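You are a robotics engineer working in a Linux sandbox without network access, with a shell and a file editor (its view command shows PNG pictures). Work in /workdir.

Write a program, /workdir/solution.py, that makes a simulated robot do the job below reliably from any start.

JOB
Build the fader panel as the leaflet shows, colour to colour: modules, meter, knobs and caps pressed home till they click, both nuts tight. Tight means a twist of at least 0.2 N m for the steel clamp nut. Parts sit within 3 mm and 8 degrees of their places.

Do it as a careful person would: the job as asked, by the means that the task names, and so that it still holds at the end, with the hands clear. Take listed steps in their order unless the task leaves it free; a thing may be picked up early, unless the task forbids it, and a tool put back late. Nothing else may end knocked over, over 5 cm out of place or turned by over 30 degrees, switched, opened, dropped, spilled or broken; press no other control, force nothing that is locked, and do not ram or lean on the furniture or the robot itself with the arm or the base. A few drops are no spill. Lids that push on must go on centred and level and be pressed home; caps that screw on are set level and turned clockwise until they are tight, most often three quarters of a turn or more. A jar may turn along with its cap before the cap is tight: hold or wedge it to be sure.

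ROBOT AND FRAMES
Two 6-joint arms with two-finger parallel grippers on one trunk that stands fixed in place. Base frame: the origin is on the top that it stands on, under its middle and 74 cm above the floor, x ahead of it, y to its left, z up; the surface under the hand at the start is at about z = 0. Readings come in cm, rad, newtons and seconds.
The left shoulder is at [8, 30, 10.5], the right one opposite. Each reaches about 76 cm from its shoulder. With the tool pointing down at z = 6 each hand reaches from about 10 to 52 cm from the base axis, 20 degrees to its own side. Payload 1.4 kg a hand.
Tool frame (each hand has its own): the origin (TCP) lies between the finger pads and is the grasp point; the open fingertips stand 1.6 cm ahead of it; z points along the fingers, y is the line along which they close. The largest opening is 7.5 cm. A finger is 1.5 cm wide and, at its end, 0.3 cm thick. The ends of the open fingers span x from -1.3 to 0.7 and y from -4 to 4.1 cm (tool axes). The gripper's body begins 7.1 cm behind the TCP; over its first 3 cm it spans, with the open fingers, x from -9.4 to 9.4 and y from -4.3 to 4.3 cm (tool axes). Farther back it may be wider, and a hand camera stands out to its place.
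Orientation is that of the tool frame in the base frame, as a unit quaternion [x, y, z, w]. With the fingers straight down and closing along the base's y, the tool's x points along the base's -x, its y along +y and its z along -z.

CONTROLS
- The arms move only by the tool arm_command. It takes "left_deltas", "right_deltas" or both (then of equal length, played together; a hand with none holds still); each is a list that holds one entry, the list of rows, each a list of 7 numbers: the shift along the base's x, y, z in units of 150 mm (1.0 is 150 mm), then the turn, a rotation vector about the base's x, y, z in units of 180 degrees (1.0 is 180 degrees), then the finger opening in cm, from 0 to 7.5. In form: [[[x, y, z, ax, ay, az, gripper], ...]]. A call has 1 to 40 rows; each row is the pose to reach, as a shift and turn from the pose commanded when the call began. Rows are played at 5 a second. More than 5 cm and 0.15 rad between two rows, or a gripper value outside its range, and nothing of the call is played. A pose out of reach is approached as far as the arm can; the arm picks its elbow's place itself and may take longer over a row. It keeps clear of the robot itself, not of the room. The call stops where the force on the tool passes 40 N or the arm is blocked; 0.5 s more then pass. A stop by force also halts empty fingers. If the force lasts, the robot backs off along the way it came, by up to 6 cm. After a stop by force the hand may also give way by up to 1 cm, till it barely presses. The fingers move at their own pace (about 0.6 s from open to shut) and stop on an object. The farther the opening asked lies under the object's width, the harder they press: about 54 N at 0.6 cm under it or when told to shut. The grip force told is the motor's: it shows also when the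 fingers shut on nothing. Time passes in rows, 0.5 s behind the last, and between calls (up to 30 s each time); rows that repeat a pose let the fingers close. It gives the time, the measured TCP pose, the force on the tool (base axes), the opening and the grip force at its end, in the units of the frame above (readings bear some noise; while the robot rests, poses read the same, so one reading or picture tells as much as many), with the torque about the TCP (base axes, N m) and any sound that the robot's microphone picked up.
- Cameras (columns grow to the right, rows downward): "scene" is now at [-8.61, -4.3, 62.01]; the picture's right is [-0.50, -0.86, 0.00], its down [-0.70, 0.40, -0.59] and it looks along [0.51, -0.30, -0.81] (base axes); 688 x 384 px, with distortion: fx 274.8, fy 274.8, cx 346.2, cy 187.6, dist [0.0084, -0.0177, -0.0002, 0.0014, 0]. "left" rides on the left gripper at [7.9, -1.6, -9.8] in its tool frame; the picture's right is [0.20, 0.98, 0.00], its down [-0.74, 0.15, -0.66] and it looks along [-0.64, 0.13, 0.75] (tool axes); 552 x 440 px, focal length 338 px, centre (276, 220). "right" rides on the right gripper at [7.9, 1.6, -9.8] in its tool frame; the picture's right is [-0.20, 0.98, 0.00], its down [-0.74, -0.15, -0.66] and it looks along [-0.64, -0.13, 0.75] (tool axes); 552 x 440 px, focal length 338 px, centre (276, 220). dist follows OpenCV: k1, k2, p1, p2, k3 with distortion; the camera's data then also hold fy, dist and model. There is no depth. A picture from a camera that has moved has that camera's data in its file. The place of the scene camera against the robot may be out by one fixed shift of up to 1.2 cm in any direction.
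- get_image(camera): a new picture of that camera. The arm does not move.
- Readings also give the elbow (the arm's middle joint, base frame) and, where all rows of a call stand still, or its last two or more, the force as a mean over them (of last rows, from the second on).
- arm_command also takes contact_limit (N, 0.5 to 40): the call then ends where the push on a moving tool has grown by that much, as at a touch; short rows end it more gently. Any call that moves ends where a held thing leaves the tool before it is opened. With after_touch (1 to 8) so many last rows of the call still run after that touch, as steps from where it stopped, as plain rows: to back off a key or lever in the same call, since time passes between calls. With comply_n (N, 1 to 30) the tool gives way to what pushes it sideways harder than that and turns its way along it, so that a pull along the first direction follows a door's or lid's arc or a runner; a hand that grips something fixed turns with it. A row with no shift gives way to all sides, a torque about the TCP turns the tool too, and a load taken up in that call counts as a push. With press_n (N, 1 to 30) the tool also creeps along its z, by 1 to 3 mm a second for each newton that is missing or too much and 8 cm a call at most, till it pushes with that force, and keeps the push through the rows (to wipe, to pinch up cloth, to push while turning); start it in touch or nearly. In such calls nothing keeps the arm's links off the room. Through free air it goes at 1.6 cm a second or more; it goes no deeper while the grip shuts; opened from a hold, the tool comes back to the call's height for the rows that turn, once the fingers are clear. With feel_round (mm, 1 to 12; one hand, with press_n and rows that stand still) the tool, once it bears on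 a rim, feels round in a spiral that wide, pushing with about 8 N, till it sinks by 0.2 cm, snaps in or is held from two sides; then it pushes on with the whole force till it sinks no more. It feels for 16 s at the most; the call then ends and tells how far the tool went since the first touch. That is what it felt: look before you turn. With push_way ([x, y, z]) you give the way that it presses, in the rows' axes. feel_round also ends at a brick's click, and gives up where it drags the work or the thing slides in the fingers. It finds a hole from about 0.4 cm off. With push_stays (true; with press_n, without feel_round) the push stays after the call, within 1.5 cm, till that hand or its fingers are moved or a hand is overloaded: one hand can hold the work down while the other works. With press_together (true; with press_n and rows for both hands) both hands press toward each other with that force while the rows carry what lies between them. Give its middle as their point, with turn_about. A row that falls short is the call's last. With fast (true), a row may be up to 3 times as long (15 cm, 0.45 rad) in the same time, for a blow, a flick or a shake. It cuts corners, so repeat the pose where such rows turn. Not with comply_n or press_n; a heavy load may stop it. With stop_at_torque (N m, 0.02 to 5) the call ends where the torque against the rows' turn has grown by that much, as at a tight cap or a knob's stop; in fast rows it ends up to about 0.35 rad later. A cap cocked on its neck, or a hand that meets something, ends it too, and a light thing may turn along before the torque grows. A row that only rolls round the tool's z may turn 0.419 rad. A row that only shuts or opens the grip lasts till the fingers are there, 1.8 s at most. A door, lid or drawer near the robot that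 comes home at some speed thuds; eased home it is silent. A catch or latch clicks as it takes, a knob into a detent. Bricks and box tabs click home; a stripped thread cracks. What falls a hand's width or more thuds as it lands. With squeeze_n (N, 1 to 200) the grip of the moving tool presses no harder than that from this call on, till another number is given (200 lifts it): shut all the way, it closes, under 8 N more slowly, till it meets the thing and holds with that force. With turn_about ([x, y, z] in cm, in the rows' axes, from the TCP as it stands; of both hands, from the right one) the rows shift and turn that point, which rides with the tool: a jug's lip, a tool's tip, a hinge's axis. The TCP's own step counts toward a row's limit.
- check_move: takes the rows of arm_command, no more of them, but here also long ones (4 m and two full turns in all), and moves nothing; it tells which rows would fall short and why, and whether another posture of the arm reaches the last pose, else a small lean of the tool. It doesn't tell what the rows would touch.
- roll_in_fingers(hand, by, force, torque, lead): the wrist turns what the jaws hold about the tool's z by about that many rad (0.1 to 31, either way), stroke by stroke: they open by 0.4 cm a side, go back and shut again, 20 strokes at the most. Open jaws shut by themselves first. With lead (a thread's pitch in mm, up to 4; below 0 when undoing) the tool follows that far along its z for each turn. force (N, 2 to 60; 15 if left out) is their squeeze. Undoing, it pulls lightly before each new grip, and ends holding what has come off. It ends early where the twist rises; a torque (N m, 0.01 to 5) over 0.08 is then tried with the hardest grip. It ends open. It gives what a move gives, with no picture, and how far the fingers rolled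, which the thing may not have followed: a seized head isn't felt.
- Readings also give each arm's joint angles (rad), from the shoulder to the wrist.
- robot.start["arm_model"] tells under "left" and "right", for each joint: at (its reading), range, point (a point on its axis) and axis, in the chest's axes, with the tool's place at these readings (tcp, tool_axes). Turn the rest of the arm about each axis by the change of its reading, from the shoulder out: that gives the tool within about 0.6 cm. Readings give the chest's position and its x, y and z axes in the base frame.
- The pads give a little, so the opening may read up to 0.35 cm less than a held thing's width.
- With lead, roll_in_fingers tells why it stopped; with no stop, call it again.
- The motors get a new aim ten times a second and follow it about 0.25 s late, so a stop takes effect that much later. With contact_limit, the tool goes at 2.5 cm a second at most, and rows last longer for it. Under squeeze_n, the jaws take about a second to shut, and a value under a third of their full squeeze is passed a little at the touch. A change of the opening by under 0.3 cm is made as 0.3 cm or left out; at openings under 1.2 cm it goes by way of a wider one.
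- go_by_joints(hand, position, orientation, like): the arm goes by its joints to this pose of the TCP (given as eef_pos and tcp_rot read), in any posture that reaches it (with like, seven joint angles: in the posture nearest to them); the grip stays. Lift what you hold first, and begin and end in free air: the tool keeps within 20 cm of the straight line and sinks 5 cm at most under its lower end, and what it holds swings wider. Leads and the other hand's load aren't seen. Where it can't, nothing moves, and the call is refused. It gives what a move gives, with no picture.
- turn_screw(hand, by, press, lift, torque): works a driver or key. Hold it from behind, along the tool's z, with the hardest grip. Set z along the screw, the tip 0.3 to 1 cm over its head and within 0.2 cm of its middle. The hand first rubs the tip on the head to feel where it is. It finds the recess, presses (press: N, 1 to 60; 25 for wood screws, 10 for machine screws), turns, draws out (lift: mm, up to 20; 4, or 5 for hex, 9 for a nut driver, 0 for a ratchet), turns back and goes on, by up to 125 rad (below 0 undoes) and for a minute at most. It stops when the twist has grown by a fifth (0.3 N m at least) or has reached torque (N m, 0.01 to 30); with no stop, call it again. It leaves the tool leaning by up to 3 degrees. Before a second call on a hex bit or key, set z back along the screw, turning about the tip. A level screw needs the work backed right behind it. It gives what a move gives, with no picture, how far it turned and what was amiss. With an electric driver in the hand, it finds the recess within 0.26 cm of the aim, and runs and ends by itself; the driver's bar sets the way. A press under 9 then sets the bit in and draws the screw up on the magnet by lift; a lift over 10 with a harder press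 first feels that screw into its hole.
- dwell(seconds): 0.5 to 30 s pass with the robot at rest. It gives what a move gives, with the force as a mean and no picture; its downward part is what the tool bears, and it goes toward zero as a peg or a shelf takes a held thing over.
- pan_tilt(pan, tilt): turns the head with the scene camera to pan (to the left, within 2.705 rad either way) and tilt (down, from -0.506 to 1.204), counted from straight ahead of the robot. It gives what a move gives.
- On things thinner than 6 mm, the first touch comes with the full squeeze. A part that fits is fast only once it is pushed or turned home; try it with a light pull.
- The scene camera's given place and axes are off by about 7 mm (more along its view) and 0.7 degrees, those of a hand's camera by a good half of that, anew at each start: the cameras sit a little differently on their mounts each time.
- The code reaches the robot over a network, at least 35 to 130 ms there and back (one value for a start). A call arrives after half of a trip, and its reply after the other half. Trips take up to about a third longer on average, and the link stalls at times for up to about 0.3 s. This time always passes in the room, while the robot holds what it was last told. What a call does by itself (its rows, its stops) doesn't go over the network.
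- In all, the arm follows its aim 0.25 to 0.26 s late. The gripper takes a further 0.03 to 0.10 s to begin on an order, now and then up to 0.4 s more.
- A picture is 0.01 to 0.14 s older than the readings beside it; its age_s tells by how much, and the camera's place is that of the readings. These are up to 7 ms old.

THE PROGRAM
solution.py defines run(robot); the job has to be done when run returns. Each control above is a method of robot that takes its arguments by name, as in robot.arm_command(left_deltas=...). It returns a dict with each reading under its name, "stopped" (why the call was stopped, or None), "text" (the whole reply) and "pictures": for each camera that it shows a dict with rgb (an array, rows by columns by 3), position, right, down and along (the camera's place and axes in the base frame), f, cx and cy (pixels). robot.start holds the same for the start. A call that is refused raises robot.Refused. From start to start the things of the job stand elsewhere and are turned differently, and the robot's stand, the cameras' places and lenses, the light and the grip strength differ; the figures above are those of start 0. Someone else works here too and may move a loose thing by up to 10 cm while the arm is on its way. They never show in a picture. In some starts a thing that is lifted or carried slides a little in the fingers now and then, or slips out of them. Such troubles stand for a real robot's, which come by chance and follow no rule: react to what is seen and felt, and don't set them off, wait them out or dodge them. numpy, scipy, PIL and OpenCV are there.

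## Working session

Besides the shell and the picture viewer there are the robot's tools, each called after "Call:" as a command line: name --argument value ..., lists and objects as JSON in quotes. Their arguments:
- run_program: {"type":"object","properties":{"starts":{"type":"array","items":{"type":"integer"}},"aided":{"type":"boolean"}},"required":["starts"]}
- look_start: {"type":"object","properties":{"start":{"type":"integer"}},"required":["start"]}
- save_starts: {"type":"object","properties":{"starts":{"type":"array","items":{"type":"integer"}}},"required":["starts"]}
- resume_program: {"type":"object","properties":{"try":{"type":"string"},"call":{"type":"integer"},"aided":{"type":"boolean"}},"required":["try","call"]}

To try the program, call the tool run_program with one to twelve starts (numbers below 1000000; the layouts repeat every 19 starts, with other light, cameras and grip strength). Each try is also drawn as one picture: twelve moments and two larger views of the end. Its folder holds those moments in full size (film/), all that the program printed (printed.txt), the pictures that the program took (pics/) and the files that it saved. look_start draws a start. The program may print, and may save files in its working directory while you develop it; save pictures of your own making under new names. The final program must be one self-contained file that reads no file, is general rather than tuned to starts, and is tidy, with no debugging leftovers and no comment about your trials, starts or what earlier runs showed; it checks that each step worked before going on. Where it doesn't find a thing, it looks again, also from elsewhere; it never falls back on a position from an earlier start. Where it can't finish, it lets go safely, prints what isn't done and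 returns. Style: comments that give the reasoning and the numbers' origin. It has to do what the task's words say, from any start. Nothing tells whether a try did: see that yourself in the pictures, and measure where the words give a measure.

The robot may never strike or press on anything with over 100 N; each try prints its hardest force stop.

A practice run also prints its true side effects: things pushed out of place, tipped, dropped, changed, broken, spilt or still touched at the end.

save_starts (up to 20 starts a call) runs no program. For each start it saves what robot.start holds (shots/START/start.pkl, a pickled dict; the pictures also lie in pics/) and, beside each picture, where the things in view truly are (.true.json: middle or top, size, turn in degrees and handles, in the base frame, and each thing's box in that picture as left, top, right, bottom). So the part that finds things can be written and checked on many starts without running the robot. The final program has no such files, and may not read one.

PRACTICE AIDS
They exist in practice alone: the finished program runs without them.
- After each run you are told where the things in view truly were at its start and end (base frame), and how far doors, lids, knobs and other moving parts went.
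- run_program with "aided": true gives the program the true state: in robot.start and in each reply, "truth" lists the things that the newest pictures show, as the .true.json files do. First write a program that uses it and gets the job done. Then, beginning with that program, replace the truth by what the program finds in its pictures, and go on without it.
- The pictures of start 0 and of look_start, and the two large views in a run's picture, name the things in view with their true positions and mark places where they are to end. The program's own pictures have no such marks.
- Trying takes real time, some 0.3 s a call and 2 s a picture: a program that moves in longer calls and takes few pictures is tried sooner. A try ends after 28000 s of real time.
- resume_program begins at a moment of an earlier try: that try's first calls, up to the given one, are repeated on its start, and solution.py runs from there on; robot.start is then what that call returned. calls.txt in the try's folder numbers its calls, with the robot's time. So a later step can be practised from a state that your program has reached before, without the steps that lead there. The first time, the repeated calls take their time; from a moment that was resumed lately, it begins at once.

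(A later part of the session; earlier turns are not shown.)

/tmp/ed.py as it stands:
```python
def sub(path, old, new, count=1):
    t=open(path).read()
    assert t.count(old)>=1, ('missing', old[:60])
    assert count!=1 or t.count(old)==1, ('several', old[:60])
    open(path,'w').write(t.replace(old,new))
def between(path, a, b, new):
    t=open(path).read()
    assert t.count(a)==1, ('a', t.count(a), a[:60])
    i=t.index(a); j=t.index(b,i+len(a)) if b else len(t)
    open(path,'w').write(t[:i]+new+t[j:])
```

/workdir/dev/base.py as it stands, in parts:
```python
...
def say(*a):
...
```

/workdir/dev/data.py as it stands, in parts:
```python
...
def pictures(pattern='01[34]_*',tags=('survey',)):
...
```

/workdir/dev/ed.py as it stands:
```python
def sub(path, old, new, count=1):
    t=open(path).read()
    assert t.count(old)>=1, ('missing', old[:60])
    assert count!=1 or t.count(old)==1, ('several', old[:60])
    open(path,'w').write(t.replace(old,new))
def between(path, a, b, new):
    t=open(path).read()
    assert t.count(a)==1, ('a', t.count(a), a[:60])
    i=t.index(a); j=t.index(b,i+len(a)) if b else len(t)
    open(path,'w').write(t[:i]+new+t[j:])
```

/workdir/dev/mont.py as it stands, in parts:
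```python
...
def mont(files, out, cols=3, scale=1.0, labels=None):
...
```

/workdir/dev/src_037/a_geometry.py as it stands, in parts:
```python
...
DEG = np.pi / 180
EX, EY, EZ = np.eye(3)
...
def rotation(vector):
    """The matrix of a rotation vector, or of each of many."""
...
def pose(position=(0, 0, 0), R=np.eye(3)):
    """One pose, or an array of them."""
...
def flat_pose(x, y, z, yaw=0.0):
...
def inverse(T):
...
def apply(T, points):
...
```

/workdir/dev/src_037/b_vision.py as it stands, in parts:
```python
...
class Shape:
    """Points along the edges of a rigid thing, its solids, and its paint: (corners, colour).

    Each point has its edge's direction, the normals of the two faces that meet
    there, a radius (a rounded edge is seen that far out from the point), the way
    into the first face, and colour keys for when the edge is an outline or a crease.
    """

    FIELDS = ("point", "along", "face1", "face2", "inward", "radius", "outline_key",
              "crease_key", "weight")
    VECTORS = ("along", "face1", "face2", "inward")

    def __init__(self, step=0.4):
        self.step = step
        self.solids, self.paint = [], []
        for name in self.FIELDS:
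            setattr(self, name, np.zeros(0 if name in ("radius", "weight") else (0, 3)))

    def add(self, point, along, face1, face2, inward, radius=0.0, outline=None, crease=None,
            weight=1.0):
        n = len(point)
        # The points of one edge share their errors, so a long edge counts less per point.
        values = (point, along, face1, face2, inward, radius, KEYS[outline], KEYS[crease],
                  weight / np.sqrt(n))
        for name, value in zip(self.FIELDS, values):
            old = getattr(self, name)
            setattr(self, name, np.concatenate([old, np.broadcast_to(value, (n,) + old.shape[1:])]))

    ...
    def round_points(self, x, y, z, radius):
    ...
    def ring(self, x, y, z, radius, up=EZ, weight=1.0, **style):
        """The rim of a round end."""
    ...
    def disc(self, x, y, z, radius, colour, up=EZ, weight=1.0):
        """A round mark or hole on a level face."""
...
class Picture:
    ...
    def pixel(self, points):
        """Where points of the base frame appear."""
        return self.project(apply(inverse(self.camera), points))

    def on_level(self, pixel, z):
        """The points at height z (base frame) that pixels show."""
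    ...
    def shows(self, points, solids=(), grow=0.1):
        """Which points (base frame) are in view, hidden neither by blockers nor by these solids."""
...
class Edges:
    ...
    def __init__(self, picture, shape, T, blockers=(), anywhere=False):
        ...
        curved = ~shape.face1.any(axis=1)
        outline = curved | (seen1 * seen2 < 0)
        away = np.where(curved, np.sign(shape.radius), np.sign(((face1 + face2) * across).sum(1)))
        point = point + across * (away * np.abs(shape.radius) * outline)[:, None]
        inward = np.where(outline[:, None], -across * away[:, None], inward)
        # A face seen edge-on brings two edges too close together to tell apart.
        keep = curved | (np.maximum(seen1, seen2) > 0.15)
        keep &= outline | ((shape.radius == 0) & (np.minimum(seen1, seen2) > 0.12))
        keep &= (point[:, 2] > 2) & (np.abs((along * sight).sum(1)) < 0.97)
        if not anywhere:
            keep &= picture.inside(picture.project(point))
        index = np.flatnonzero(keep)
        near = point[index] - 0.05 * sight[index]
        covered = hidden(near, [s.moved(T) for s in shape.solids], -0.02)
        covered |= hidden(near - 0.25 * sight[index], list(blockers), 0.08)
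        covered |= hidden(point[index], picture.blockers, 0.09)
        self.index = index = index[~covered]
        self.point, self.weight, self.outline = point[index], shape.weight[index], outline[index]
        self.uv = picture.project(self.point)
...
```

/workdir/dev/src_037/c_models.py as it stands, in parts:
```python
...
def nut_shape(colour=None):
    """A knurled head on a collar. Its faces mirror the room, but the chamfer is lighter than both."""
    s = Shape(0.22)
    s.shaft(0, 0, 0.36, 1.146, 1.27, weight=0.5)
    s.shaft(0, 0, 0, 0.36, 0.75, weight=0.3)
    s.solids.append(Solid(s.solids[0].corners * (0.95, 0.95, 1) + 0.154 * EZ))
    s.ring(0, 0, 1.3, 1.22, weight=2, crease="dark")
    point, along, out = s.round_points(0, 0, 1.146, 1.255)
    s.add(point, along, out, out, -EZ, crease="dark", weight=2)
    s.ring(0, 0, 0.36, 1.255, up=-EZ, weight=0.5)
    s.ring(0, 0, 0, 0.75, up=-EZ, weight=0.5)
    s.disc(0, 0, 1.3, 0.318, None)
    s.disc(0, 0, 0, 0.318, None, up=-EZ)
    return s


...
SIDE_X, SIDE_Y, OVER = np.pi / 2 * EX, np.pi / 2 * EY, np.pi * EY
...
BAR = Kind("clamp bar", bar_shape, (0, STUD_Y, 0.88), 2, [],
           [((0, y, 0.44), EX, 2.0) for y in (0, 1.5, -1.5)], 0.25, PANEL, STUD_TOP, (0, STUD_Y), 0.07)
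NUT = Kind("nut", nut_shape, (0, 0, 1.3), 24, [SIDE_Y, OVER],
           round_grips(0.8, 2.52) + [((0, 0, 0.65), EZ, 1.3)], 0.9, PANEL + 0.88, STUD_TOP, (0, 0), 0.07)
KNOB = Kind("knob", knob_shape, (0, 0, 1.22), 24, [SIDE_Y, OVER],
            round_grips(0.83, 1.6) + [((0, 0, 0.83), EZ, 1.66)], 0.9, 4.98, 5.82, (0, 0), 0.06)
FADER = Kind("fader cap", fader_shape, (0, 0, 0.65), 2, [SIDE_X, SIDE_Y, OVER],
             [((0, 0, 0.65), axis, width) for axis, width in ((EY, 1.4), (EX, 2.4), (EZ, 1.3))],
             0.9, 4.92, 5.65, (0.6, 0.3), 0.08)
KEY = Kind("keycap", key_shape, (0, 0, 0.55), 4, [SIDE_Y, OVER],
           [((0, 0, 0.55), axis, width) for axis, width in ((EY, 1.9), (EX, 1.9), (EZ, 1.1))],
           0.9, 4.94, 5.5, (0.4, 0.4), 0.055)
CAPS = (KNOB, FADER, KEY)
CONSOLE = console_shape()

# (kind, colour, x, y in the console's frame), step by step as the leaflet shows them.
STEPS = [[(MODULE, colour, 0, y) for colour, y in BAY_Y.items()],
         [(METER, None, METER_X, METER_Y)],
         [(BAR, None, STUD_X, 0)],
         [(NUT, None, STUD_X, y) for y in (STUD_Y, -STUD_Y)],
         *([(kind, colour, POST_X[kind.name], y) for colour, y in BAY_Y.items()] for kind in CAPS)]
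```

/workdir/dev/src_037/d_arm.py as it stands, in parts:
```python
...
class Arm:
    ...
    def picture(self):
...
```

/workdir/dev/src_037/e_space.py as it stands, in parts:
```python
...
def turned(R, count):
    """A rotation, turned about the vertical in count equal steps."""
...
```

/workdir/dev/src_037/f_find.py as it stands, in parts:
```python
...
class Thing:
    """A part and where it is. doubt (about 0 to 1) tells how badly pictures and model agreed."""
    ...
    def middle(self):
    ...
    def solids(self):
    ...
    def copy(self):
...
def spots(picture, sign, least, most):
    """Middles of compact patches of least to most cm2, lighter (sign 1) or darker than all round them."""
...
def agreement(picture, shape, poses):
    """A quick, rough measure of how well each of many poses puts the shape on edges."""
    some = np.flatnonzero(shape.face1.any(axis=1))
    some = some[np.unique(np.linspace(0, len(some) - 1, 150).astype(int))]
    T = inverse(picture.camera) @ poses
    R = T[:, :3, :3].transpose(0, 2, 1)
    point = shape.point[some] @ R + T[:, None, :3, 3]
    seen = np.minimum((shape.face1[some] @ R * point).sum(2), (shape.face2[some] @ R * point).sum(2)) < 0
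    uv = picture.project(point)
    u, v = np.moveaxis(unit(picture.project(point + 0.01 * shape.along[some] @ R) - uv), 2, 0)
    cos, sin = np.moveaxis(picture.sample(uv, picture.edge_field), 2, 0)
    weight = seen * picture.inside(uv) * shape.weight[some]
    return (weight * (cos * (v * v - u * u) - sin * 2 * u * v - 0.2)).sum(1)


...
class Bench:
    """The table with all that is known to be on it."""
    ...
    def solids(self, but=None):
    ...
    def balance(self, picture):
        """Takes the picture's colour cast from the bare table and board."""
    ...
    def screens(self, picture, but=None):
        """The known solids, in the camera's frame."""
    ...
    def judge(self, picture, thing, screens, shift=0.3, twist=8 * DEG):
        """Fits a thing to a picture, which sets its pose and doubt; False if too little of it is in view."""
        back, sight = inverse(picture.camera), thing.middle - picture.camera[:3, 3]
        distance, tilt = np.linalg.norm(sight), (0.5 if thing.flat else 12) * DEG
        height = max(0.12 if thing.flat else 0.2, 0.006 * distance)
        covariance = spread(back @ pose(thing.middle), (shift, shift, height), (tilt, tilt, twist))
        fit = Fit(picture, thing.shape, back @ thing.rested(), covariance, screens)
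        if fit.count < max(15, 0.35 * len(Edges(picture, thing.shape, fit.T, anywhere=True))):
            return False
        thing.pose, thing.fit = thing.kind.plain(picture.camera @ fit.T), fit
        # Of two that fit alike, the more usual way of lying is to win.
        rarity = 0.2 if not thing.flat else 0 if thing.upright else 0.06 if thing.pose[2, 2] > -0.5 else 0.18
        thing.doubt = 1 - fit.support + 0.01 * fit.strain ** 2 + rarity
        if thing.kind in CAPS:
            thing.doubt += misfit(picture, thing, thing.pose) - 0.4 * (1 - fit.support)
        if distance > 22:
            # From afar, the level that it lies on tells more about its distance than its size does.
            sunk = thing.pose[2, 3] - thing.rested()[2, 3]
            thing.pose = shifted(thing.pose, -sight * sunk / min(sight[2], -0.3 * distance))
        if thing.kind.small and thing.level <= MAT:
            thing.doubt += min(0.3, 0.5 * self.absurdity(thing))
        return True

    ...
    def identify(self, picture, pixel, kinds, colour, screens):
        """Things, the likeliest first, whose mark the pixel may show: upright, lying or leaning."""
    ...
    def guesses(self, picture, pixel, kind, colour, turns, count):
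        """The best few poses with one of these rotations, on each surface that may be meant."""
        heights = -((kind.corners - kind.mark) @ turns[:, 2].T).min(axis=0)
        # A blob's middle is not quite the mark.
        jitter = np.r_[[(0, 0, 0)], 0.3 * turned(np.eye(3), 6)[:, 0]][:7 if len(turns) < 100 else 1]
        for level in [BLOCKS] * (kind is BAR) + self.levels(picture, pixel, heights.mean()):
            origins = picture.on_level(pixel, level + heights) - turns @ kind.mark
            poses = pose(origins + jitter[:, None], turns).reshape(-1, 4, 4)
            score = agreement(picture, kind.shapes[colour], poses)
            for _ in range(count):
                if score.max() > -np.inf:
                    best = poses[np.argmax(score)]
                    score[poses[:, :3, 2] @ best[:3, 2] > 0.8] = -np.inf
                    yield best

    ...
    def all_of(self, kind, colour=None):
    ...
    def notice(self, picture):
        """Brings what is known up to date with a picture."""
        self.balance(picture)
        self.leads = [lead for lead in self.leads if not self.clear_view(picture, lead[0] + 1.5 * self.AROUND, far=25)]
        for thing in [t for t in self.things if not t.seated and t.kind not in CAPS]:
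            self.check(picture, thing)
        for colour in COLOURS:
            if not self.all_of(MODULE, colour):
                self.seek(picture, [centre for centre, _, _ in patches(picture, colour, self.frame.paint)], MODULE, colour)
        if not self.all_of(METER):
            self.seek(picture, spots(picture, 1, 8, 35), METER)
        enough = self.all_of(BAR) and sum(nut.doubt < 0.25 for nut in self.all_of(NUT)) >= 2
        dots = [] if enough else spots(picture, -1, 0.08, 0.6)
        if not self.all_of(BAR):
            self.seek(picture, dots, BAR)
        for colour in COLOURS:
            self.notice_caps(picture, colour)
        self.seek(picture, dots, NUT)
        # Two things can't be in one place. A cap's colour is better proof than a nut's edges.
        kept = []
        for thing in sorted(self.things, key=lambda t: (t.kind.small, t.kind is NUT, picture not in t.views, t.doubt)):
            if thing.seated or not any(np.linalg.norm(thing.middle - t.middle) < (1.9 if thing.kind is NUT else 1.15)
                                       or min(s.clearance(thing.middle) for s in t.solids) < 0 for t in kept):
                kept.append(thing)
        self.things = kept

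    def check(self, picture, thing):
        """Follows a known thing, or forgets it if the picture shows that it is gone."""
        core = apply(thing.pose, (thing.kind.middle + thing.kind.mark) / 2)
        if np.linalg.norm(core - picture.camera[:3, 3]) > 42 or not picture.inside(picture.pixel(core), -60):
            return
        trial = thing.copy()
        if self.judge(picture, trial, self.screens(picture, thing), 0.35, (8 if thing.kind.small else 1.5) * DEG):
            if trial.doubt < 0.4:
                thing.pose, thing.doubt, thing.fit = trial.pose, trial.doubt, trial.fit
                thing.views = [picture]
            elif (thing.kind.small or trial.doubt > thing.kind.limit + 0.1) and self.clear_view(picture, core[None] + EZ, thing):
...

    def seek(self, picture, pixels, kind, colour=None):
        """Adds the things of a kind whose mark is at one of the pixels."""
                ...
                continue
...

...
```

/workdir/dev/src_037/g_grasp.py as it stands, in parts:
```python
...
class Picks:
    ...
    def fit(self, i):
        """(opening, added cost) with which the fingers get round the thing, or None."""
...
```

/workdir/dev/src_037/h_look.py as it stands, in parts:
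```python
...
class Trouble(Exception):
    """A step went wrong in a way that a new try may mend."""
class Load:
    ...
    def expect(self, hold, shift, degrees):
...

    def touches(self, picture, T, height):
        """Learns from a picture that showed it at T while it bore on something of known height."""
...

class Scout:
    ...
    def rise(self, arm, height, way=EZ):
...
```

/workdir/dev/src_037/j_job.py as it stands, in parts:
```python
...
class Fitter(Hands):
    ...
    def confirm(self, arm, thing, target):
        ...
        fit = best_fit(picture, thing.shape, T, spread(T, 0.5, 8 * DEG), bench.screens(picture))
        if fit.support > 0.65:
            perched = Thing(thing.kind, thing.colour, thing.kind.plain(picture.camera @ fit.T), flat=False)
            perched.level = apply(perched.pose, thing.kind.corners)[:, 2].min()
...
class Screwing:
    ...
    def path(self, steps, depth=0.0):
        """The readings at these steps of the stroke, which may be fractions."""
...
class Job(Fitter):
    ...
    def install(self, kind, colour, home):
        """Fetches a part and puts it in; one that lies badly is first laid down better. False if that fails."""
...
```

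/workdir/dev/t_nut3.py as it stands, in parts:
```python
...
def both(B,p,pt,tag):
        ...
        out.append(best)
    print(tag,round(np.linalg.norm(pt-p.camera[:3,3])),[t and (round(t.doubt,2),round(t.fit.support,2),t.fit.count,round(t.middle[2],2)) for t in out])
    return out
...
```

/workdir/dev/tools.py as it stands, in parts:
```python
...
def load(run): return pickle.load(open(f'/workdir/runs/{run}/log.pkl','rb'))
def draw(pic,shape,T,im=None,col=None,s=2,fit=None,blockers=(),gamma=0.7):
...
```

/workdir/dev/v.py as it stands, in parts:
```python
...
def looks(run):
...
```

View /workdir/view/a.png

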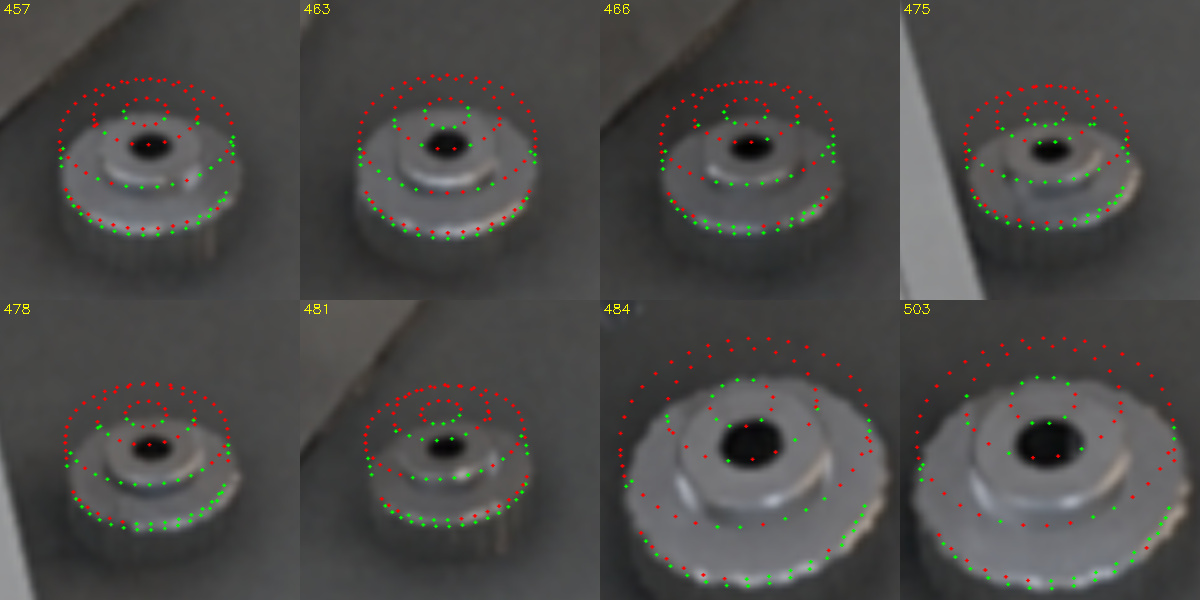

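```bash
cd /workdir && python3 - <<'E'
import sys; sys.path.insert(0,'dev')
from ed import *
sub('src/f_find.py','''        heights = -((kind.corners - kind.mark) @ turns[:, 2].T).min(axis=0)
''','''        marks = turns @ kind.mark
        if kind is NUT:
            # Its mark is that end of its hole which faces the camera.
            marks[turns[:, :, 2] @ (picture.on_level(pixel, 0) - picture.camera[:3, 3]) > 0] = 0
        heights = marks[:, 2] - (kind.corners @ turns[:, 2].T).min(axis=0)
''')
sub('src/f_find.py','level + heights) - turns @ kind.mark','level + heights) - marks')
E
cat >> dev/t_nut3.py <<'E'
last=None; rows=[]
if len(sys.argv)>1:
  for r,i,p,l,D in pictures(tags=('survey','close')):
    if r!=last: B=Bench(D['W']); last=r
    B.balance(p); seen=[]
    for t in l['truth']+D['things']:
        if 'nut' in t['name'] and all(np.linalg.norm(np.array(t['centre'])-s)>1 for s in seen):
            pt=np.array(t['centre'])+.6*EZ; seen.append(t['centre'])
            if np.linalg.norm(pt-p.camera[:3,3])<42 and p.shows(pt+1.4*B.AROUND,B.solids()).all(): both(B,p,pt,f"{r}:{i} tilt{t['tilt']}")
E
sed -i 's/print(tag,round(np.linalg.norm(pt-p.camera\[:3,3\])),\[t and (round(t.doubt,2),round(t.fit.support,2),t.fit.count,round(t.middle\[2\],2)) for t in out\])/print(tag,round(np.linalg.norm(pt-p.camera[:3,3])),[t and "%.2f %.2f %d %.2f"%(t.doubt,t.fit.support,t.fit.count,t.middle[2]) for t in out])/' dev/t_nut3.py; python3 dev/t_nut3.py all | head -90
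```

```text
457 24 ['0.31 0.72 85 0.65', '0.68 0.54 109 0.65']
463 23 ['0.29 0.74 84 0.65', '0.57 0.62 106 0.65']
466 24 ['0.33 0.69 84 0.65', '0.66 0.52 107 0.65']
475 25 ['0.36 0.68 84 0.65', '0.53 0.65 106 0.65']
478 25 ['0.33 0.70 84 0.65', '0.49 0.69 107 0.65']
481 28 ['0.32 0.72 86 0.65', '0.55 0.63 107 0.65']
484 17 ['0.34 0.71 82 0.44', '0.60 0.59 105 0.72']
503 16 ['0.30 0.73 82 0.51', '0.60 0.59 104 0.77']Traceback (most recent call last):
  File "/workdir/dev/t_nut3.py", line 25, in <module>
    for r,i,p,l,D in pictures(tags=('survey','close')):
                     ~~~~~~~~^^^^^^^^^^^^^^^^^^^^^^^^^
  File "/workdir/dev/data.py", line 7, in pictures
    for i,l in enumerate(pickle.load(open(r+'/log.pkl','rb'))['log']):
                                     ~~~~^^^^^^^^^^^^^^^^^^^
FileNotFoundError: [Errno 2] No such file or directory: '/workdir/runs/014_start0/log.pkl'
```

View /workdir/view/a.png

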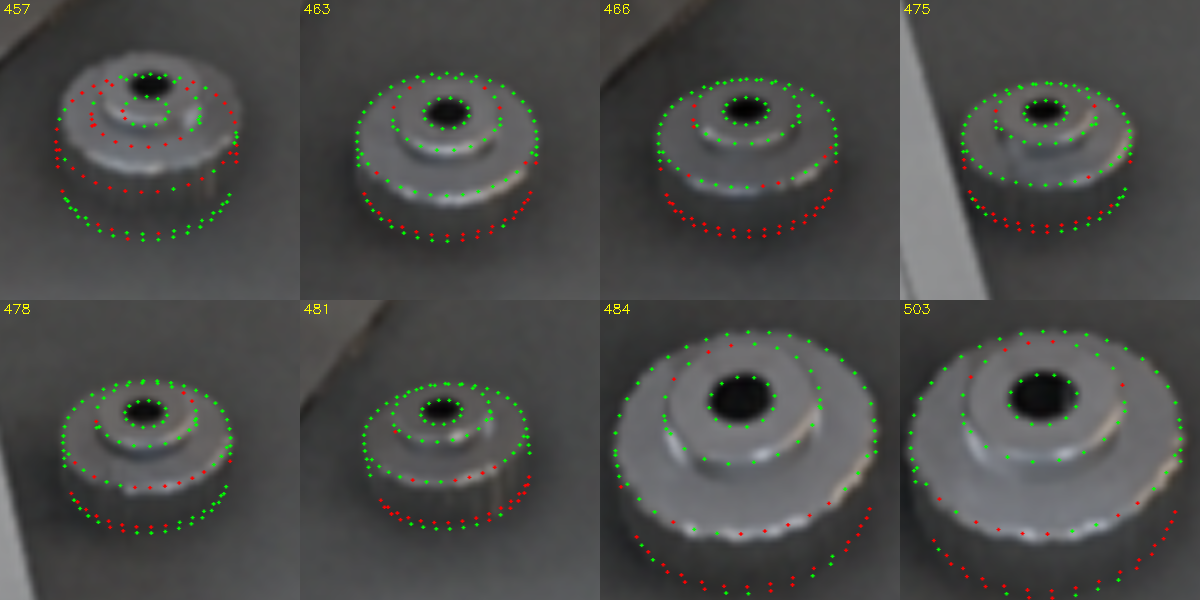

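```bash
cd /workdir && ls runs/01[34]*/log.pkl; python3 - <<'E'
import sys; sys.path.insert(0,'dev')
from ed import *
f='src/b_vision.py'
sub(f,'''    into the first face, and colour keys for when the edge is an outline or a crease.
''','''    into the first face, and colour keys for when the edge is an outline or a crease.
    With a side, it counts only for a camera on that side of it.
''')
sub(f,'''              "crease_key", "weight")
    VECTORS = ("along", "face1", "face2", "inward")''','''              "crease_key", "weight", "side")
    VECTORS = ("along", "face1", "face2", "inward", "side")''')
sub(f,'''            weight=1.0):
        n = len(point)''','''            weight=1.0, side=0.0):
        n = len(point)''')
sub(f,'weight / np.sqrt(n))','weight / np.sqrt(n), side)')
sub(f,'''(np.abs((along * sight).sum(1)) < 0.97)
''','''(np.abs((along * sight).sum(1)) < 0.97)
        keep &= (shape.side @ R * sight).sum(1) <= 0
''')
between('src/c_models.py','''    s.ring(0, 0, 1.3, 1.22, weight=2, crease="dark")''','''    return s''','''    for face, rim, up in ((1.3, 1.146, EZ), (0.36, 0.45, -EZ)):
        s.ring(0, 0, face, 1.22, up, weight=2, crease="dark", side=up)
        point, along, out = s.round_points(0, 0, rim, 1.255)
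        s.add(point, along, out, out, -up, crease="dark", weight=2, side=up)
        # Seen from the other side, this end lies in the nut's shadow.
        s.ring(0, 0, face, 1.255, up, weight=0.5, side=-up)
    s.ring(0, 0, 0, 0.75, -EZ, weight=0.5, side=EZ)
    s.ring(0, 0, 0, 0.72, -EZ, weight=1.5, side=-EZ)
    s.disc(0, 0, 1.3, 0.318, None)
    s.disc(0, 0, 0, 0.318, None, up=-EZ)
''')
f='src/f_find.py'
sub(f,'''    seen = np.minimum((shape.face1[some] @ R * point).sum(2), (shape.face2[some] @ R * point).sum(2)) < 0
''','''    first, second, side = ((vector[some] @ R * point).sum(2) for vector in (shape.face1, shape.face2, shape.side))
    seen = (np.minimum(first, second) < 0) & (side <= 0)
''')
E
cat > dev/t_nut3.py <<'E'
import sys; sys.path[:0]=['/workdir/dev','/workdir/src']
from v import *
run='040_start24'; L=looks(run); ims=[]; lab=[]
def hole(t):
    h=np.linalg.norm(t.shape.point[t.fit.edges.index,:2],axis=1)<.35
    return t.fit.found[h].mean() if h.any() else -1
def both(B,p,pt,tag):
    scr=B.screens(p); out=[]
    pix=p.pixel(pt); dots=spots(p,-1,0.08,0.6); d=[c for c in dots if np.linalg.norm(c-pix)<14]
    if not d: print(tag,'no dot'); return
    for turns in (turned(np.eye(3),1),turned(NUT.rests[2],1)):
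        best=None
        for T in B.guesses(p,d[0],NUT,None,turns,1):
            t=Thing(NUT,None,T)
            if B.judge(p,t,scr,.2,5*DEG) and (best is None or t.doubt<best.doubt): best=t
        out.append(best)
    f=B.identify(p,d[0],[NUT],None,scr)
    print(tag,round(np.linalg.norm(pt-p.camera[:3,3])),[t and "d%.2f s%.2f h%.2f z%.2f"%(t.doubt,t.fit.support,hole(t),t.middle[2]) for t in out],f and '%.1f %.2f'%(f[0].pose[2,2],f[0].doubt))
    return out
for n in (457,463,466,475,478,481,484,503):
    l=L[n]; p=picture(run,n,l); B=Bench(l['console']); B.balance(p)
    out=both(B,p,np.array([55.5,-34.6,1.2]),n)
    if out and out[1]:
        t=out[1]; im=draw(p,t.shape,inverse(p.camera)@t.pose,s=5); u,v=(5*p.pixel(t.middle)).astype(int); ims.append(cv2.rotate(im[v-150:v+150,u-150:u+150],cv2.ROTATE_180)); lab.append(n)
mont(ims,'/workdir/view/a.png',4,1,lab)
for n,l in looks('037_start24').items():
    if n>340 or l['load']: continue
    p=None
    for k,c,T,seated,d in l['things']:
        if k=='nut' and not seated:
            if p is None: p=picture(run,n,l); B=Bench(l['console']); B.balance(p)
            pt=apply(T,(0,0,1.3))
            if np.linalg.norm(pt-p.camera[:3,3])<42 and p.shows(pt+1.4*B.AROUND,B.solids()).all(): both(B,p,pt,f'up {n}')
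from data import pictures
last=None
for r,i,p,l,D in pictures('013_*',tags=('survey','close')):
    if r!=last: B=Bench(D['W']); last=r
    B.balance(p); seen=[]
    for t in l['truth']+D['things']:
        if 'nut' in t['name'] and all(np.linalg.norm(np.array(t['centre'])-s)>1 for s in seen):
            pt=np.array(t['centre'])+.6*EZ; seen.append(t['centre'])
            if np.linalg.norm(pt-p.camera[:3,3])<42 and p.shows(pt+1.4*B.AROUND,B.solids()).all(): both(B,p,pt,f"{r}:{i} tilt{t['tilt']}")
E
python3 dev/t_nut3.py 2>&1 | tail -60
```

```text
runs/013_start11/log.pkl
runs/013_start3/log.pkl
runs/014_start1/log.pkl
runs/014_start2/log.pkl
runs/014_start4/log.pkl
runs/014_start5/log.pkl
457 24 ['d0.31 s0.72 h0.47 z0.65', 'd0.41 s0.78 h0.87 z0.65'] 1.0 0.31
463 23 ['d0.29 s0.74 h0.64 z0.65', 'd0.38 s0.80 h0.88 z0.65'] 1.0 0.29
466 24 ['d0.33 s0.69 h0.46 z0.65', 'd0.38 s0.80 h0.82 z0.65'] 1.0 0.33
475 25 ['d0.36 s0.68 h0.57 z0.65', 'd0.41 s0.77 h0.85 z0.65'] 1.0 0.36
478 25 ['d0.33 s0.70 h0.45 z0.65', 'd0.39 s0.79 h0.94 z0.65'] 1.0 0.33
481 28 ['d0.32 s0.72 h0.62 z0.65', 'd0.38 s0.81 h0.96 z0.65'] 1.0 0.32
484 17 ['d0.34 s0.71 h0.38 z0.44', 'd0.36 s0.82 h0.92 z0.71'] 1.0 0.34
503 16 ['d0.30 s0.73 h0.56 z0.51', 'd0.39 s0.81 h0.96 z0.81'] 1.0 0.30
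Traceback (most recent call last):
  File "/workdir/dev/t_nut3.py", line 31, in <module>
    if p is None: p=picture(run,n,l); B=Bench(l['console']); B.balance(p)
                    ~~~~~~~^^^^^^^^^
  File "/workdir/dev/v.py", line 19, in picture
    f=files(run)[n]; d=json.load(open(f[:-4]+'.json')); d['rgb']=cv2.imread(f)[...,::-1]
      ~~~~~~~~~~^^^
KeyError: 75
```

```bash
cd /workdir && ls runs/040_start24/pics | head -8; ls -d runs/0[34]*/pics | xargs -I{} sh -c 'echo {} $(ls {} | wc -l)' | awk '$2>0'; python3 - <<'E'
import sys; sys.path.insert(0,'dev')
from ed import *
between('dev/t_nut3.py',"for n,l in looks('037_start24')","from data import",'')
sub('dev/t_nut3.py',"pictures('013_*',tags=('survey','close')):","itertools.chain(pictures('013_*',tags=('survey','close')),pictures('014_start[1245]',tags=('survey','close'))):")
E
python3 dev/t_nut3.py 2>&1 | tail -n +9 | head -70
```

```text
505_right.json
505_right.png
509_right.json
509_right.png
512_right.json
512_right.png
515_right.json
515_right.png
runs/038_start32/pics 18
runs/039_start32/pics 8
runs/040_start24/pics 26
```

```bash
cd /workdir && python3 - <<'E'
import sys; sys.path.insert(0,'dev')
from ed import *
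between('dev/t_nut3.py',"    B.balance(p); seen=[]",None,'''    B.things=[]; B.balance(p); B.seek(p,spots(p,-1,0.08,0.6),NUT)
    for t in list(B.things):
        B.things=[]; both(B,p,apply(t.pose,(0,0,1.3)) if t.pose[2,2]>0 else t.pose[:3,3],f"{r}:{i} {t.middle.round(0)}")
''')
E
timeout 550 python3 dev/t_nut3.py 2>&1 | tail -n +9 | head -90
```

```text
013_start11:13 [45. 31.  2.] 35 ['d0.25 s0.75 h1.00 z1.65', 'd0.69 s0.50 h0.59 z1.65'] 1.0 0.25
013_start11:16 [ 49. -19.   2.] 40 ['d0.32 s0.68 h0.90 z1.65', 'd0.75 s0.44 h0.50 z1.65'] 1.0 0.32
013_start11:17 [44. 31.  2.] 28 ['d0.25 s0.75 h1.00 z1.65', 'd0.74 s0.46 h0.46 z1.65'] 1.0 0.25
013_start11:18 [45. 30.  2.] 40 ['d0.09 s0.91 h0.99 z1.65', 'd0.60 s0.59 h0.40 z1.65'] 1.0 0.09
013_start11:19 [45. 30.  2.] 13 ['d0.26 s0.76 h0.77 z1.57', 'd0.78 s0.44 h0.23 z1.89'] 1.0 0.26
013_start11:20 [45. 30.  2.] 16 ['d0.16 s0.84 h0.93 z1.59', 'd0.74 s0.48 h0.28 z1.84'] 1.0 0.16
013_start11:21 [45. 30.  2.] 21 ['d0.43 s0.57 h0.62 z1.68', 'd0.67 s0.55 h0.41 z1.89'] 1.0 0.43
013_start3:10 [44. 20.  1.] 38 ['d0.23 s0.79 h0.84 z0.65', 'd0.60 s0.59 h0.40 z0.65'] 1.0 0.23
013_start3:12 [44. 20.  1.] 34 ['d0.18 s0.82 h0.89 z0.65', 'd0.66 s0.53 h0.47 z0.65'] 1.0 0.18
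013_start3:14 [43. 20.  1.] 16 ['d0.21 s0.80 h1.00 z0.66', 'd0.82 s0.37 h0.29 z0.74'] 1.0 0.21
013_start3:15 [44. 20.  1.] 19 ['d0.36 s0.67 h0.76 z0.54', 'd0.78 s0.43 h0.26 z0.80'] 1.0 0.36
013_start3:17 [44. 20.  1.] 28 ['d0.09 s0.92 h0.93 z0.65', 'd0.56 s0.65 h0.50 z0.65'] 1.0 0.09
013_start3:30 [ 46. -62.   2.] 39 ['d0.30 s0.70 h0.84 z1.65', 'd0.71 s0.48 h0.56 z1.65'] 1.0 0.30
013_start3:36 [ 46. -62.   2.] 31 ['d0.26 s0.74 h0.84 z1.65', 'd0.69 s0.50 h0.38 z1.65'] 1.0 0.26
013_start3:40 [ 47. -62.   2.] 34 ['d0.29 s0.72 h0.70 z1.65', 'd0.64 s0.57 h0.48 z1.67'] 1.0 0.29
014_start1:13 [35. 31.  1.] 34 ['d0.28 s0.72 h0.98 z0.65', 'd0.70 s0.49 h0.61 z0.65'] 1.0 0.28
014_start1:22 [35. 31.  1.] 14 ['d0.33 s0.67 h0.89 z0.73', 'd0.88 s0.34 h0.23 z0.91'] 1.0 0.33
014_start1:23 [35. 31.  1.] 13 ['d0.32 s0.69 h0.82 z0.63', 'd0.70 s0.54 h0.37 z0.93'] 1.0 0.32
014_start1:24 [35. 31.  1.] 18 ['d0.05 s0.96 h0.93 z0.65', 'd0.73 s0.53 h0.19 z0.90'] 1.0 0.05
014_start1:25 [35. 31.  1.] 26 ['d0.33 s0.68 h0.92 z0.65', 'd0.81 s0.47 h0.51 z0.65'] 1.0 0.33
014_start1:26 [35. 31.  1.] 22 ['d0.38 s0.62 h0.46 z0.65', 'd0.68 s0.55 h0.37 z0.65'] 1.0 0.38
014_start1:37 [ 30. -50.   2.] 35 ['d0.23 s0.77 h0.99 z1.65', 'd0.66 s0.53 h0.63 z1.65'] 1.0 0.23
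014_start1:38 [ 30. -50.   2.] 34 ['d0.31 s0.69 h0.90 z1.65', 'd0.75 s0.43 h0.45 z1.65'] 1.0 0.31
014_start1:42 [ 30. -50.   2.] 28 ['d0.29 s0.71 h0.99 z1.65', 'd0.80 s0.38 h0.39 z1.65'] 1.0 0.29
014_start1:43 [ 30. -50.   2.] 31 ['d0.12 s0.89 h0.89 z1.65', 'd0.67 s0.53 h0.28 z1.65'] 1.0 0.12
014_start1:44 [ 30. -50.   2.] 23 ['d0.20 s0.80 h0.88 z1.65', 'd0.77 s0.43 h0.27 z1.65'] 1.0 0.20
014_start2:10 [32. 29.  1.] 36 ['d0.28 s0.72 h0.99 z0.65', 'd0.70 s0.49 h0.62 z0.65'] 1.0 0.28
014_start2:12 [32. 29.  1.] 33 ['d0.27 s0.74 h0.98 z0.65', 'd0.71 s0.48 h0.62 z0.65'] 1.0 0.27
014_start2:16 [31. 29.  1.] 20 ['d0.38 s0.67 h0.76 z0.51', 'd0.69 s0.51 h0.32 z0.71'] 1.0 0.38
014_start2:18 [31. 29.  1.] 15 ['d0.41 s0.60 h0.65 z0.56', 'd0.83 s0.37 h0.26 z0.77'] 1.0 0.41
014_start2:19 [31. 29.  1.] 14 ['d0.33 s0.69 h0.82 z0.57', 'd0.73 s0.50 h0.23 z0.88'] 1.0 0.33
014_start2:20 [32. 29.  1.] 15 ['d0.44 s0.56 h0.65 z0.63', 'd0.86 s0.33 h0.39 z0.78'] 1.0 0.44
014_start2:37 [ 51. -48.   2.] 33 ['d0.30 s0.70 h0.90 z1.65', 'd0.79 s0.46 h0.48 z1.65'] 1.0 0.30
014_start2:40 [ 52. -48.   1.] 45 ['d0.31 s0.69 h0.84 z0.65', 'd0.57 s0.63 h0.48 z0.65'] 1.0 0.31
014_start2:41 [32. 29.  1.] 46 ['d0.23 s0.78 h0.94 z0.65', 'd0.66 s0.53 h0.51 z0.65'] 1.0 0.23
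014_start2:42 [ 50. -47.   2.] 17 ['d0.29 s0.72 h0.84 z1.55', 'd0.77 s0.43 h0.34 z1.81'] 1.0 0.29
014_start2:43 [ 51. -47.   2.] 28 ['d0.29 s0.71 h0.94 z1.65', 'd0.79 s0.41 h0.40 z0.65'] 1.0 0.29
014_start4:10 [46. 12.  2.] 38 ['d0.13 s0.87 h0.98 z1.65', 'd0.68 s0.51 h0.41 z1.65'] 1.0 0.13
014_start4:11 [46. 12.  2.] 36 ['d0.21 s0.80 h0.93 z1.65', 'd0.71 s0.48 h0.50 z1.65'] 1.0 0.21
014_start4:41 [ 50. -46.   2.] 21 ['d0.33 s0.68 h0.54 z1.67', 'd0.80 s0.40 h0.37 z1.84'] 1.0 0.33
014_start4:42 [ 50. -46.   2.] 16 ['d0.37 s0.64 h0.59 z1.65', 'd0.89 s0.33 h0.28 z1.87'] 1.0 0.37
014_start5:10 [44. 13.  2.] 36 ['d0.27 s0.73 h1.00 z1.65', 'd0.72 s0.47 h0.58 z1.65'] 1.0 0.27
014_start5:11 [28. 23.  2.] 35 ['d0.70 s0.30 h0.55 z1.65', 'd0.85 s0.35 h0.45 z1.65'] 0.0 0.28
014_start5:14 [45. 13.  2.] 33 ['d0.27 s0.73 h0.99 z1.65', 'd0.70 s0.50 h0.62 z1.65'] 1.0 0.27
014_start5:22 [44. 12.  2.] 17 ['d0.39 s0.61 h0.99 z1.66', 'd0.84 s0.35 h0.26 z1.68'] 1.0 0.39
014_start5:38 [ 51. -40.   1.] 43 ['d0.32 s0.68 h0.83 z0.65', 'd0.60 s0.59 h0.43 z0.65'] 1.0 0.32
014_start5:40 [ 50. -40.   2.] 39 ['d0.30 s0.70 h0.79 z1.65', 'd0.68 s0.51 h0.48 z0.65'] 1.0 0.30
014_start5:44 [ 50. -40.   2.] 23 ['d0.19 s0.82 h0.96 z1.65', 'd0.62 s0.59 h0.32 z1.65'] 1.0 0.19
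014_start5:46 [ 50. -40.   2.] 13 ['d0.16 s0.86 h0.99 z1.79', 'd0.79 s0.40 h0.24 z1.74'] 1.0 0.16
```

```bash
cd /workdir && grep -h "## slid nut" runs/03[47]*/dev.txt runs/029*/dev.txt | sed 's/.*\] \(-\?[0-9.]*\) \[.*\] \[.*/\1/' | sort -n | tr '\n' ' '; echo; grep -h "confirm nut" runs/03[47]*/dev.txt | awk '{print $5}' | sort -n | tr '\n' ' '; python3 - <<'E'
import sys; sys.path.insert(0,'dev')
from ed import *
f='src/f_find.py'
sub(f,'''        rarity = 0.2 if not thing.flat else 0 if thing.upright else 0.06 if thing.pose[2, 2] > -0.5 else 0.18
''','''        over = thing.kind is not NUT and thing.pose[2, 2] < -0.5
        rarity = 0.2 if not thing.flat else 0 if thing.upright else 0.18 if over else 0.06
''')
sub(f,'''        self.seek(picture, dots, NUT)
''','''        self.seek(picture, dots, NUT)
        for nut in self.all_of(NUT):
            if picture in nut.views and nut.flat and abs(nut.pose[2, 2]) > 0.9:
                self.tell_way_up(picture, nut)
''')
sub(f,'''            if trial.doubt < 0.4:
''','''            if trial.doubt < (0.4 if thing.flat else 0.65):
''')
sub(f,'''    def seek(self, picture, pixels, kind, colour=None):''','''    def tell_way_up(self, picture, nut):
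        """Upside down, a nut's outline fits nearly as well, but its hole is out of place."""
        def merit(thing):
            in_hole = np.linalg.norm(thing.shape.point[thing.fit.edges.index, :2], axis=1) < 0.35
            return thing.fit.support + 0.5 * thing.fit.found[in_hole].sum() / max(in_hole.sum(), 1)

        other = nut.copy()
        other.pose = nut.pose @ NUT_OVER
        if self.judge(picture, other, self.screens(picture, nut)) and merit(other) > merit(nut) + 0.05:
            nut.pose, nut.doubt, nut.fit = other.pose, other.doubt, other.fit

    def seek(self, picture, pixels, kind, colour=None):''')
sub('src/c_models.py','''CAPS = (KNOB, FADER, KEY)
''','''CAPS = (KNOB, FADER, KEY)
NUT_OVER = pose(1.66 * EZ, rotation(OVER))  # turns a nut over and leaves its head where it is
''')
f='src/j_job.py'
sub(f,'''                return False
        if kind not in (BAR, NUT):''','''                return False
            if kind is NUT and top < end[2, 3] - 0.33:
                # Only when it is upside down does it slide past the start of the thread.
                self.rise(arm, self.HOVER)
                load.turn_over()
                raise Trouble("the nut is upside down")
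        if kind not in (BAR, NUT):''')
sub(f,'if fit.support > 0.65:\n            perched','if fit.support > 0.6:\n            perched')
f='src/h_look.py'
sub(f,'''    def touches(self, picture, T, height):''','''    def turn_over(self):
        """Notes that a nut is the other way up than was thought."""
        self.gripped = self.seen = self.hold = self.hold @ NUT_OVER
        self.expect(self.hold, (0.15, 0.04, 0.15), (0.7, 2.5, 0.7))

    def touches(self, picture, T, height):''')
E
python3 dev/t_nut3.py 2>&1 | head -8
cat > dev/x_nut.py <<'E'
from j_job import *
def experiment(job):
    part=STEPS[3][1]
    say('result',job.install(NUT,None,job.bench.console @ flat_pose(part[2],part[3],NUT.seat)))
E
```

```text
-0.48 -0.12 -0.09 -0.09 -0.08 -0.06 -0.06 -0.06 -0.06 -0.06 -0.06 -0.06 -0.06 -0.05 -0.05 -0.04 -0.03 -0.03 -0.02 -0.02 -0.02 -0.02 -0.01 -0.01 -0.01 -0.01 -0.0 -0.0 -0.0 0.0 0.01 0.01 0.03 0.05 0.05 0.05 0.06 0.06 0.08 0.08 0.1 0.12 0.13 0.19 0.19 0.27 0.35 0.37 0.38 0.39 0.47 0.47 0.49 
0.23 0.55 0.6 0.65 0.66 0.67 0.68 0.74 0.75 0.75 0.75 0.76 0.77 0.77 0.78 0.79 0.79 0.79 0.79 0.81 0.81 0.82 0.82 0.82 0.82 0.84 0.85 0.86 0.86 0.87 0.87 0.91 0.92 457 24 ['d0.31 s0.72 h0.47 z0.65', 'd0.29 s0.78 h0.87 z0.65'] -1.0 0.25
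463 23 ['d0.29 s0.74 h0.64 z0.65', 'd0.26 s0.80 h0.88 z0.65'] -1.0 0.26
466 24 ['d0.33 s0.69 h0.46 z0.65', 'd0.26 s0.80 h0.82 z0.65'] -1.0 0.30
475 25 ['d0.36 s0.68 h0.57 z0.65', 'd0.29 s0.77 h0.85 z0.65'] -1.0 0.28
478 25 ['d0.33 s0.70 h0.45 z0.65', 'd0.27 s0.79 h0.94 z0.65'] -1.0 0.32
481 28 ['d0.32 s0.72 h0.62 z0.65', 'd0.26 s0.81 h0.96 z0.65'] -1.0 0.28
484 17 ['d0.34 s0.71 h0.38 z0.44', 'd0.24 s0.82 h0.92 z0.71'] -1.0 0.24
503 16 ['d0.30 s0.73 h0.56 z0.51', 'd0.27 s0.81 h0.96 z0.81'] -1.0 0.29
```

```bash
cd /workdir && grep -n "fell short" runs/037_*/dev.txt | cut -c1-150; cat dev/t_short.py; cat runs/038_start32/dev.txt runs/039_start32/dev.txt | grep " go " | cut -c1-130; grep -h "calibrated" runs/037_start{26,32}/dev.txt
```

```text
runs/037_start26/dev.txt:708:1223 1578s   fell short [ 0.   -0.01  0.04 -0.12  0.01 -0.  ]
runs/037_start26/dev.txt:709:1225 1583s   fell short [ 0.   -0.01  0.04 -0.11  0.01 -0.  ]
runs/037_start26/dev.txt:710:1227 1588s   fell short [ 0.   -0.01  0.02 -0.11  0.01 -0.  ]
runs/037_start26/dev.txt:713:1229 1595s   fell short [-0.    0.    0.03 -0.11  0.   -0.  ]
runs/037_start26/dev.txt:714:1231 1600s   fell short [-0.   -0.    0.03 -0.13  0.    0.  ]
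runs/037_start26/dev.txt:715:1233 1606s   fell short [ 0.   -0.02  0.04 -0.1   0.01 -0.  ]
runs/037_start32/dev.txt:87:172 278s   fell short [ 0.    0.04 -0.07  0.01 -0.    0.  ]
runs/037_start32/dev.txt:477:819 1104s   fell short [ 0.   -0.01  0.01 -0.16  0.    0.01]
runs/037_start32/dev.txt:478:821 1108s   fell short [ 0.    0.01 -0.01 -0.16  0.   -0.01]
runs/037_start32/dev.txt:479:823 1114s   fell short [ 0.   -0.02 -0.01 -0.17  0.    0.01]
runs/037_start32/dev.txt:528:903 1217s   fell short [-0.06 -0.01 -0.11  0.11 -0.01 -0.05]
runs/037_start32/dev.txt:530:905 1219s   fell short [-0.06 -0.01 -0.14  0.13 -0.01 -0.05]
runs/037_start32/dev.txt:532:907 1220s   fell short [-0.06 -0.01 -0.15  0.14 -0.01 -0.05]
runs/037_start32/dev.txt:536:911 1231s   fell short [ 0.   -0.   -0.05  0.07 -0.   -0.  ]
runs/037_start32/dev.txt:709:1201 1648s   fell short [ 0.    0.    0.   -0.08 -0.   -0.  ]
runs/037_start32/dev.txt:710:1202 1652s   fell short [-0.   -0.01  0.04 -0.07 -0.    0.  ]
runs/037_start32/dev.txt:711:1203 1657s   fell short [ 0.    0.01 -0.01 -0.08  0.    0.  ]
import sys,pickle; sys.path[:0]=['/workdir/dev','/workdir/src']
from drive import *
def moves(run):
    out=[]
    with open(f'/workdir/runs/{run}/moves.pkl','rb') as f:
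        while True:
            try: out.append(pickle.load(f))
            except EOFError: return out
if __name__=='__main__':
    run=sys.argv[1]; a,b=int(sys.argv[2]),int(sys.argv[3])
    import glob
    job=load_snap(sorted(glob.glob(f'/workdir/runs/{run}/snap_*.pkl'),key=lambda p:abs(int(p.split('_')[-1][:-4])-a))[0])
    np.set_printoptions(precision=3)
    for m in moves(run):
        if a<=m['n']<=b:
            arm=job.arms[m['hand']=='right']
            print(m['n'],m['hand'],len(m['aims']),'aim',m['aims'][-1],'q1',m['q1'],'F',m['force'],'tcp',arm.model.tool(m['q1'])[:3,3],'guard',round(float(guard_room(arm.chain,m['q1'],3.0)),1))
    print(job.arms[1].chain.range.T)
106 206s go [0.729 0.9   0.5   1.49  1.468 1.93 ] -> [0.728 0.901 0.503 1.384 1.464 1.934] [-0.7, -0.4, -2.7] [0.19, -0.32, -0.01]
112 211s go [0.729 1.    0.45  1.49  1.468 1.93 ] -> [0.724 0.998 0.424 1.337 1.471 1.925] [-4.8, -3.2, -3.4] [0.45, -0.44, 0.01] 
116 215s go [0.729 1.05  0.43  1.49  1.468 1.93 ] -> [0.731 1.089 0.391 1.306 1.464 1.939] [-8.1, -6.3, -3.9] [0.53, -0.65, 0.04] 
123 221s go [0.729 0.95  0.5   1.3   1.468 1.5  ] -> [0.73  0.96  0.504 1.309 1.461 1.496] [3.1, 2.2, 0.7] [-0.03, 0.0, -0.03] [44
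126 224s go [0.729 0.95  0.5   1.49  1.468 1.5  ] -> [0.73  0.937 0.45  1.363 1.471 1.506] [-3.5, -3.9, -3.6] [0.37, -0.39, 0.06] 
131 230s go [0.729 0.95  0.5   1.3   1.468 0.5  ] -> [0.728 0.958 0.478 1.304 1.47  0.497] [-4.4, -3.3, -0.7] [0.03, -0.01, -0.01]
133 232s go [0.729 0.95  0.5   1.49  1.468 0.5  ] -> [0.728 0.953 0.518 1.386 1.463 0.499] [1.0, 0.8, -0.9] [0.22, -0.3, 0.04] [41
138 245s go [-0.52  0.86  0.76  1.47  1.44 -1.86] -> [-0.52   0.862  0.77   1.389  1.44  -1.859] [-5.6, 2.5, -2.4] [-0.13, -0.32, 
146 254s go [-0.457  1.     0.5    1.47   1.27  -0.927] -> [-0.456  0.993  0.506  1.297  1.272 -0.923] [-1.7, 0.2, -1.2] [-0.28, -
110 209s go [1.1   0.85  0.55  1.49  1.468 0.5  ] -> [1.098 0.843 0.503 1.461 1.47  0.501] [-1.7, -2.1, -1.3] [0.18, -0.06, -0.04]
116 216s go [0.9   0.85  0.55  1.49  1.468 0.5  ] -> [0.904 0.878 0.517 1.431 1.471 0.503] [3.0, 2.8, 0.4] [0.25, -0.19, 0.02] [34
121 222s go [0.73  0.85  0.55  1.49  1.468 0.5  ] -> [0.738 0.864 0.536 1.407 1.463 0.503] [1.3, 0.5, -0.3] [0.3, -0.33, 0.07] [40
128 230s go [0.4   0.85  0.55  1.49  1.468 0.5  ] -> [0.407 0.846 0.532 1.361 1.466 0.504] [0.3, 0.4, 0.2] [0.15, -0.5, 0.04] [51.
133 236s go [0.    0.85  0.55  1.49  1.468 0.5  ] -> [0.002 0.857 0.538 1.326 1.466 0.499] [-3.2, -0.4, -4.6] [0.01, -0.75, 0.04] 
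140 244s go [-0.4    0.85   0.55   1.49   1.468  0.5  ] -> [-0.394  0.838  0.522  1.326  1.47   0.503] [-3.2, 1.4, -3.4] [-0.23, -
146 251s go [-0.8    0.85   0.55   1.49   1.468  0.5  ] -> [-0.805  0.831  0.543  1.368  1.468  0.499] [-1.0, 2.2, -1.2] [-0.33, -
152 261s go [0.73  0.7   0.8   1.49  1.468 0.5  ] -> [0.733 0.689 0.784 1.447 1.471 0.508] [-4.3, -2.9, -3.0] [0.21, -0.13, 0.0] [
158 267s go [0.73  0.5   1.1   1.49  1.468 0.5  ] -> [0.73  0.501 1.107 1.473 1.463 0.497] [0.2, -0.4, -1.4] [0.06, -0.08, 0.0] [3
164 274s go [0.73  0.3   1.4   1.49  1.468 0.5  ] -> [0.733 0.304 1.381 1.485 1.459 0.497] [-0.4, 0.0, -2.0] [0.08, -0.08, -0.03] 
169 280s go [0.73  0.6   0.6   1.49  1.468 0.5  ] -> [0.733 0.599 0.628 1.445 1.468 0.504] [3.8, 3.0, 2.4] [0.11, -0.21, 0.05] [37
175 287s go [0.73  0.3   0.9   1.49  1.468 0.5  ] -> [0.731 0.291 0.911 1.475 1.466 0.501] [-3.3, -1.9, -4.8] [0.08, -0.06, -0.01]
181 294s go [0.73 0.85 0.55 1.49 1.75 0.5 ] -> [0.742 0.878 0.482 1.403 1.749 0.506] [-3.4, -4.1, -4.3] [0.33, -0.33, 0.02] [44.19
187 301s go [0.73 0.85 0.55 1.49 1.25 0.5 ] -> [0.731 0.846 0.559 1.391 1.241 0.497] [-4.5, -2.9, -2.9] [0.28, -0.33, 0.01] [38.11
193 307s go [0.73  0.85  0.55  1.49  1.468 0.5  ] -> [0.726 0.859 0.569 1.408 1.459 0.501] [0.2, 1.3, -2.5] [0.25, -0.28, 0.01] [4
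27 40s calibrated left [ 0.2   0.06 -0.5 ] [ 0.23 -0.23 -0.21  0.36  0.55  4.32] [-0.27 -0.12 -0.34]
67 116s calibrated right [ 0.05  0.05 -0.23] [-0.39 -0.02  0.85  3.26 -0.54  4.92] [ 1.2  -0.81 -0.53]
25 41s calibrated left [-0.2   0.2  -0.25] [ 0.31  0.36 -0.69 -0.21  1.62 -2.36] [-0.41 -1.11 -0.6 ]
69 123s calibrated right [-0.25  0.12  0.13] [-0.36  0.02  0.95  3.98  0.43  5.06] [ 1.97 -1.13 -0.3 ]
```

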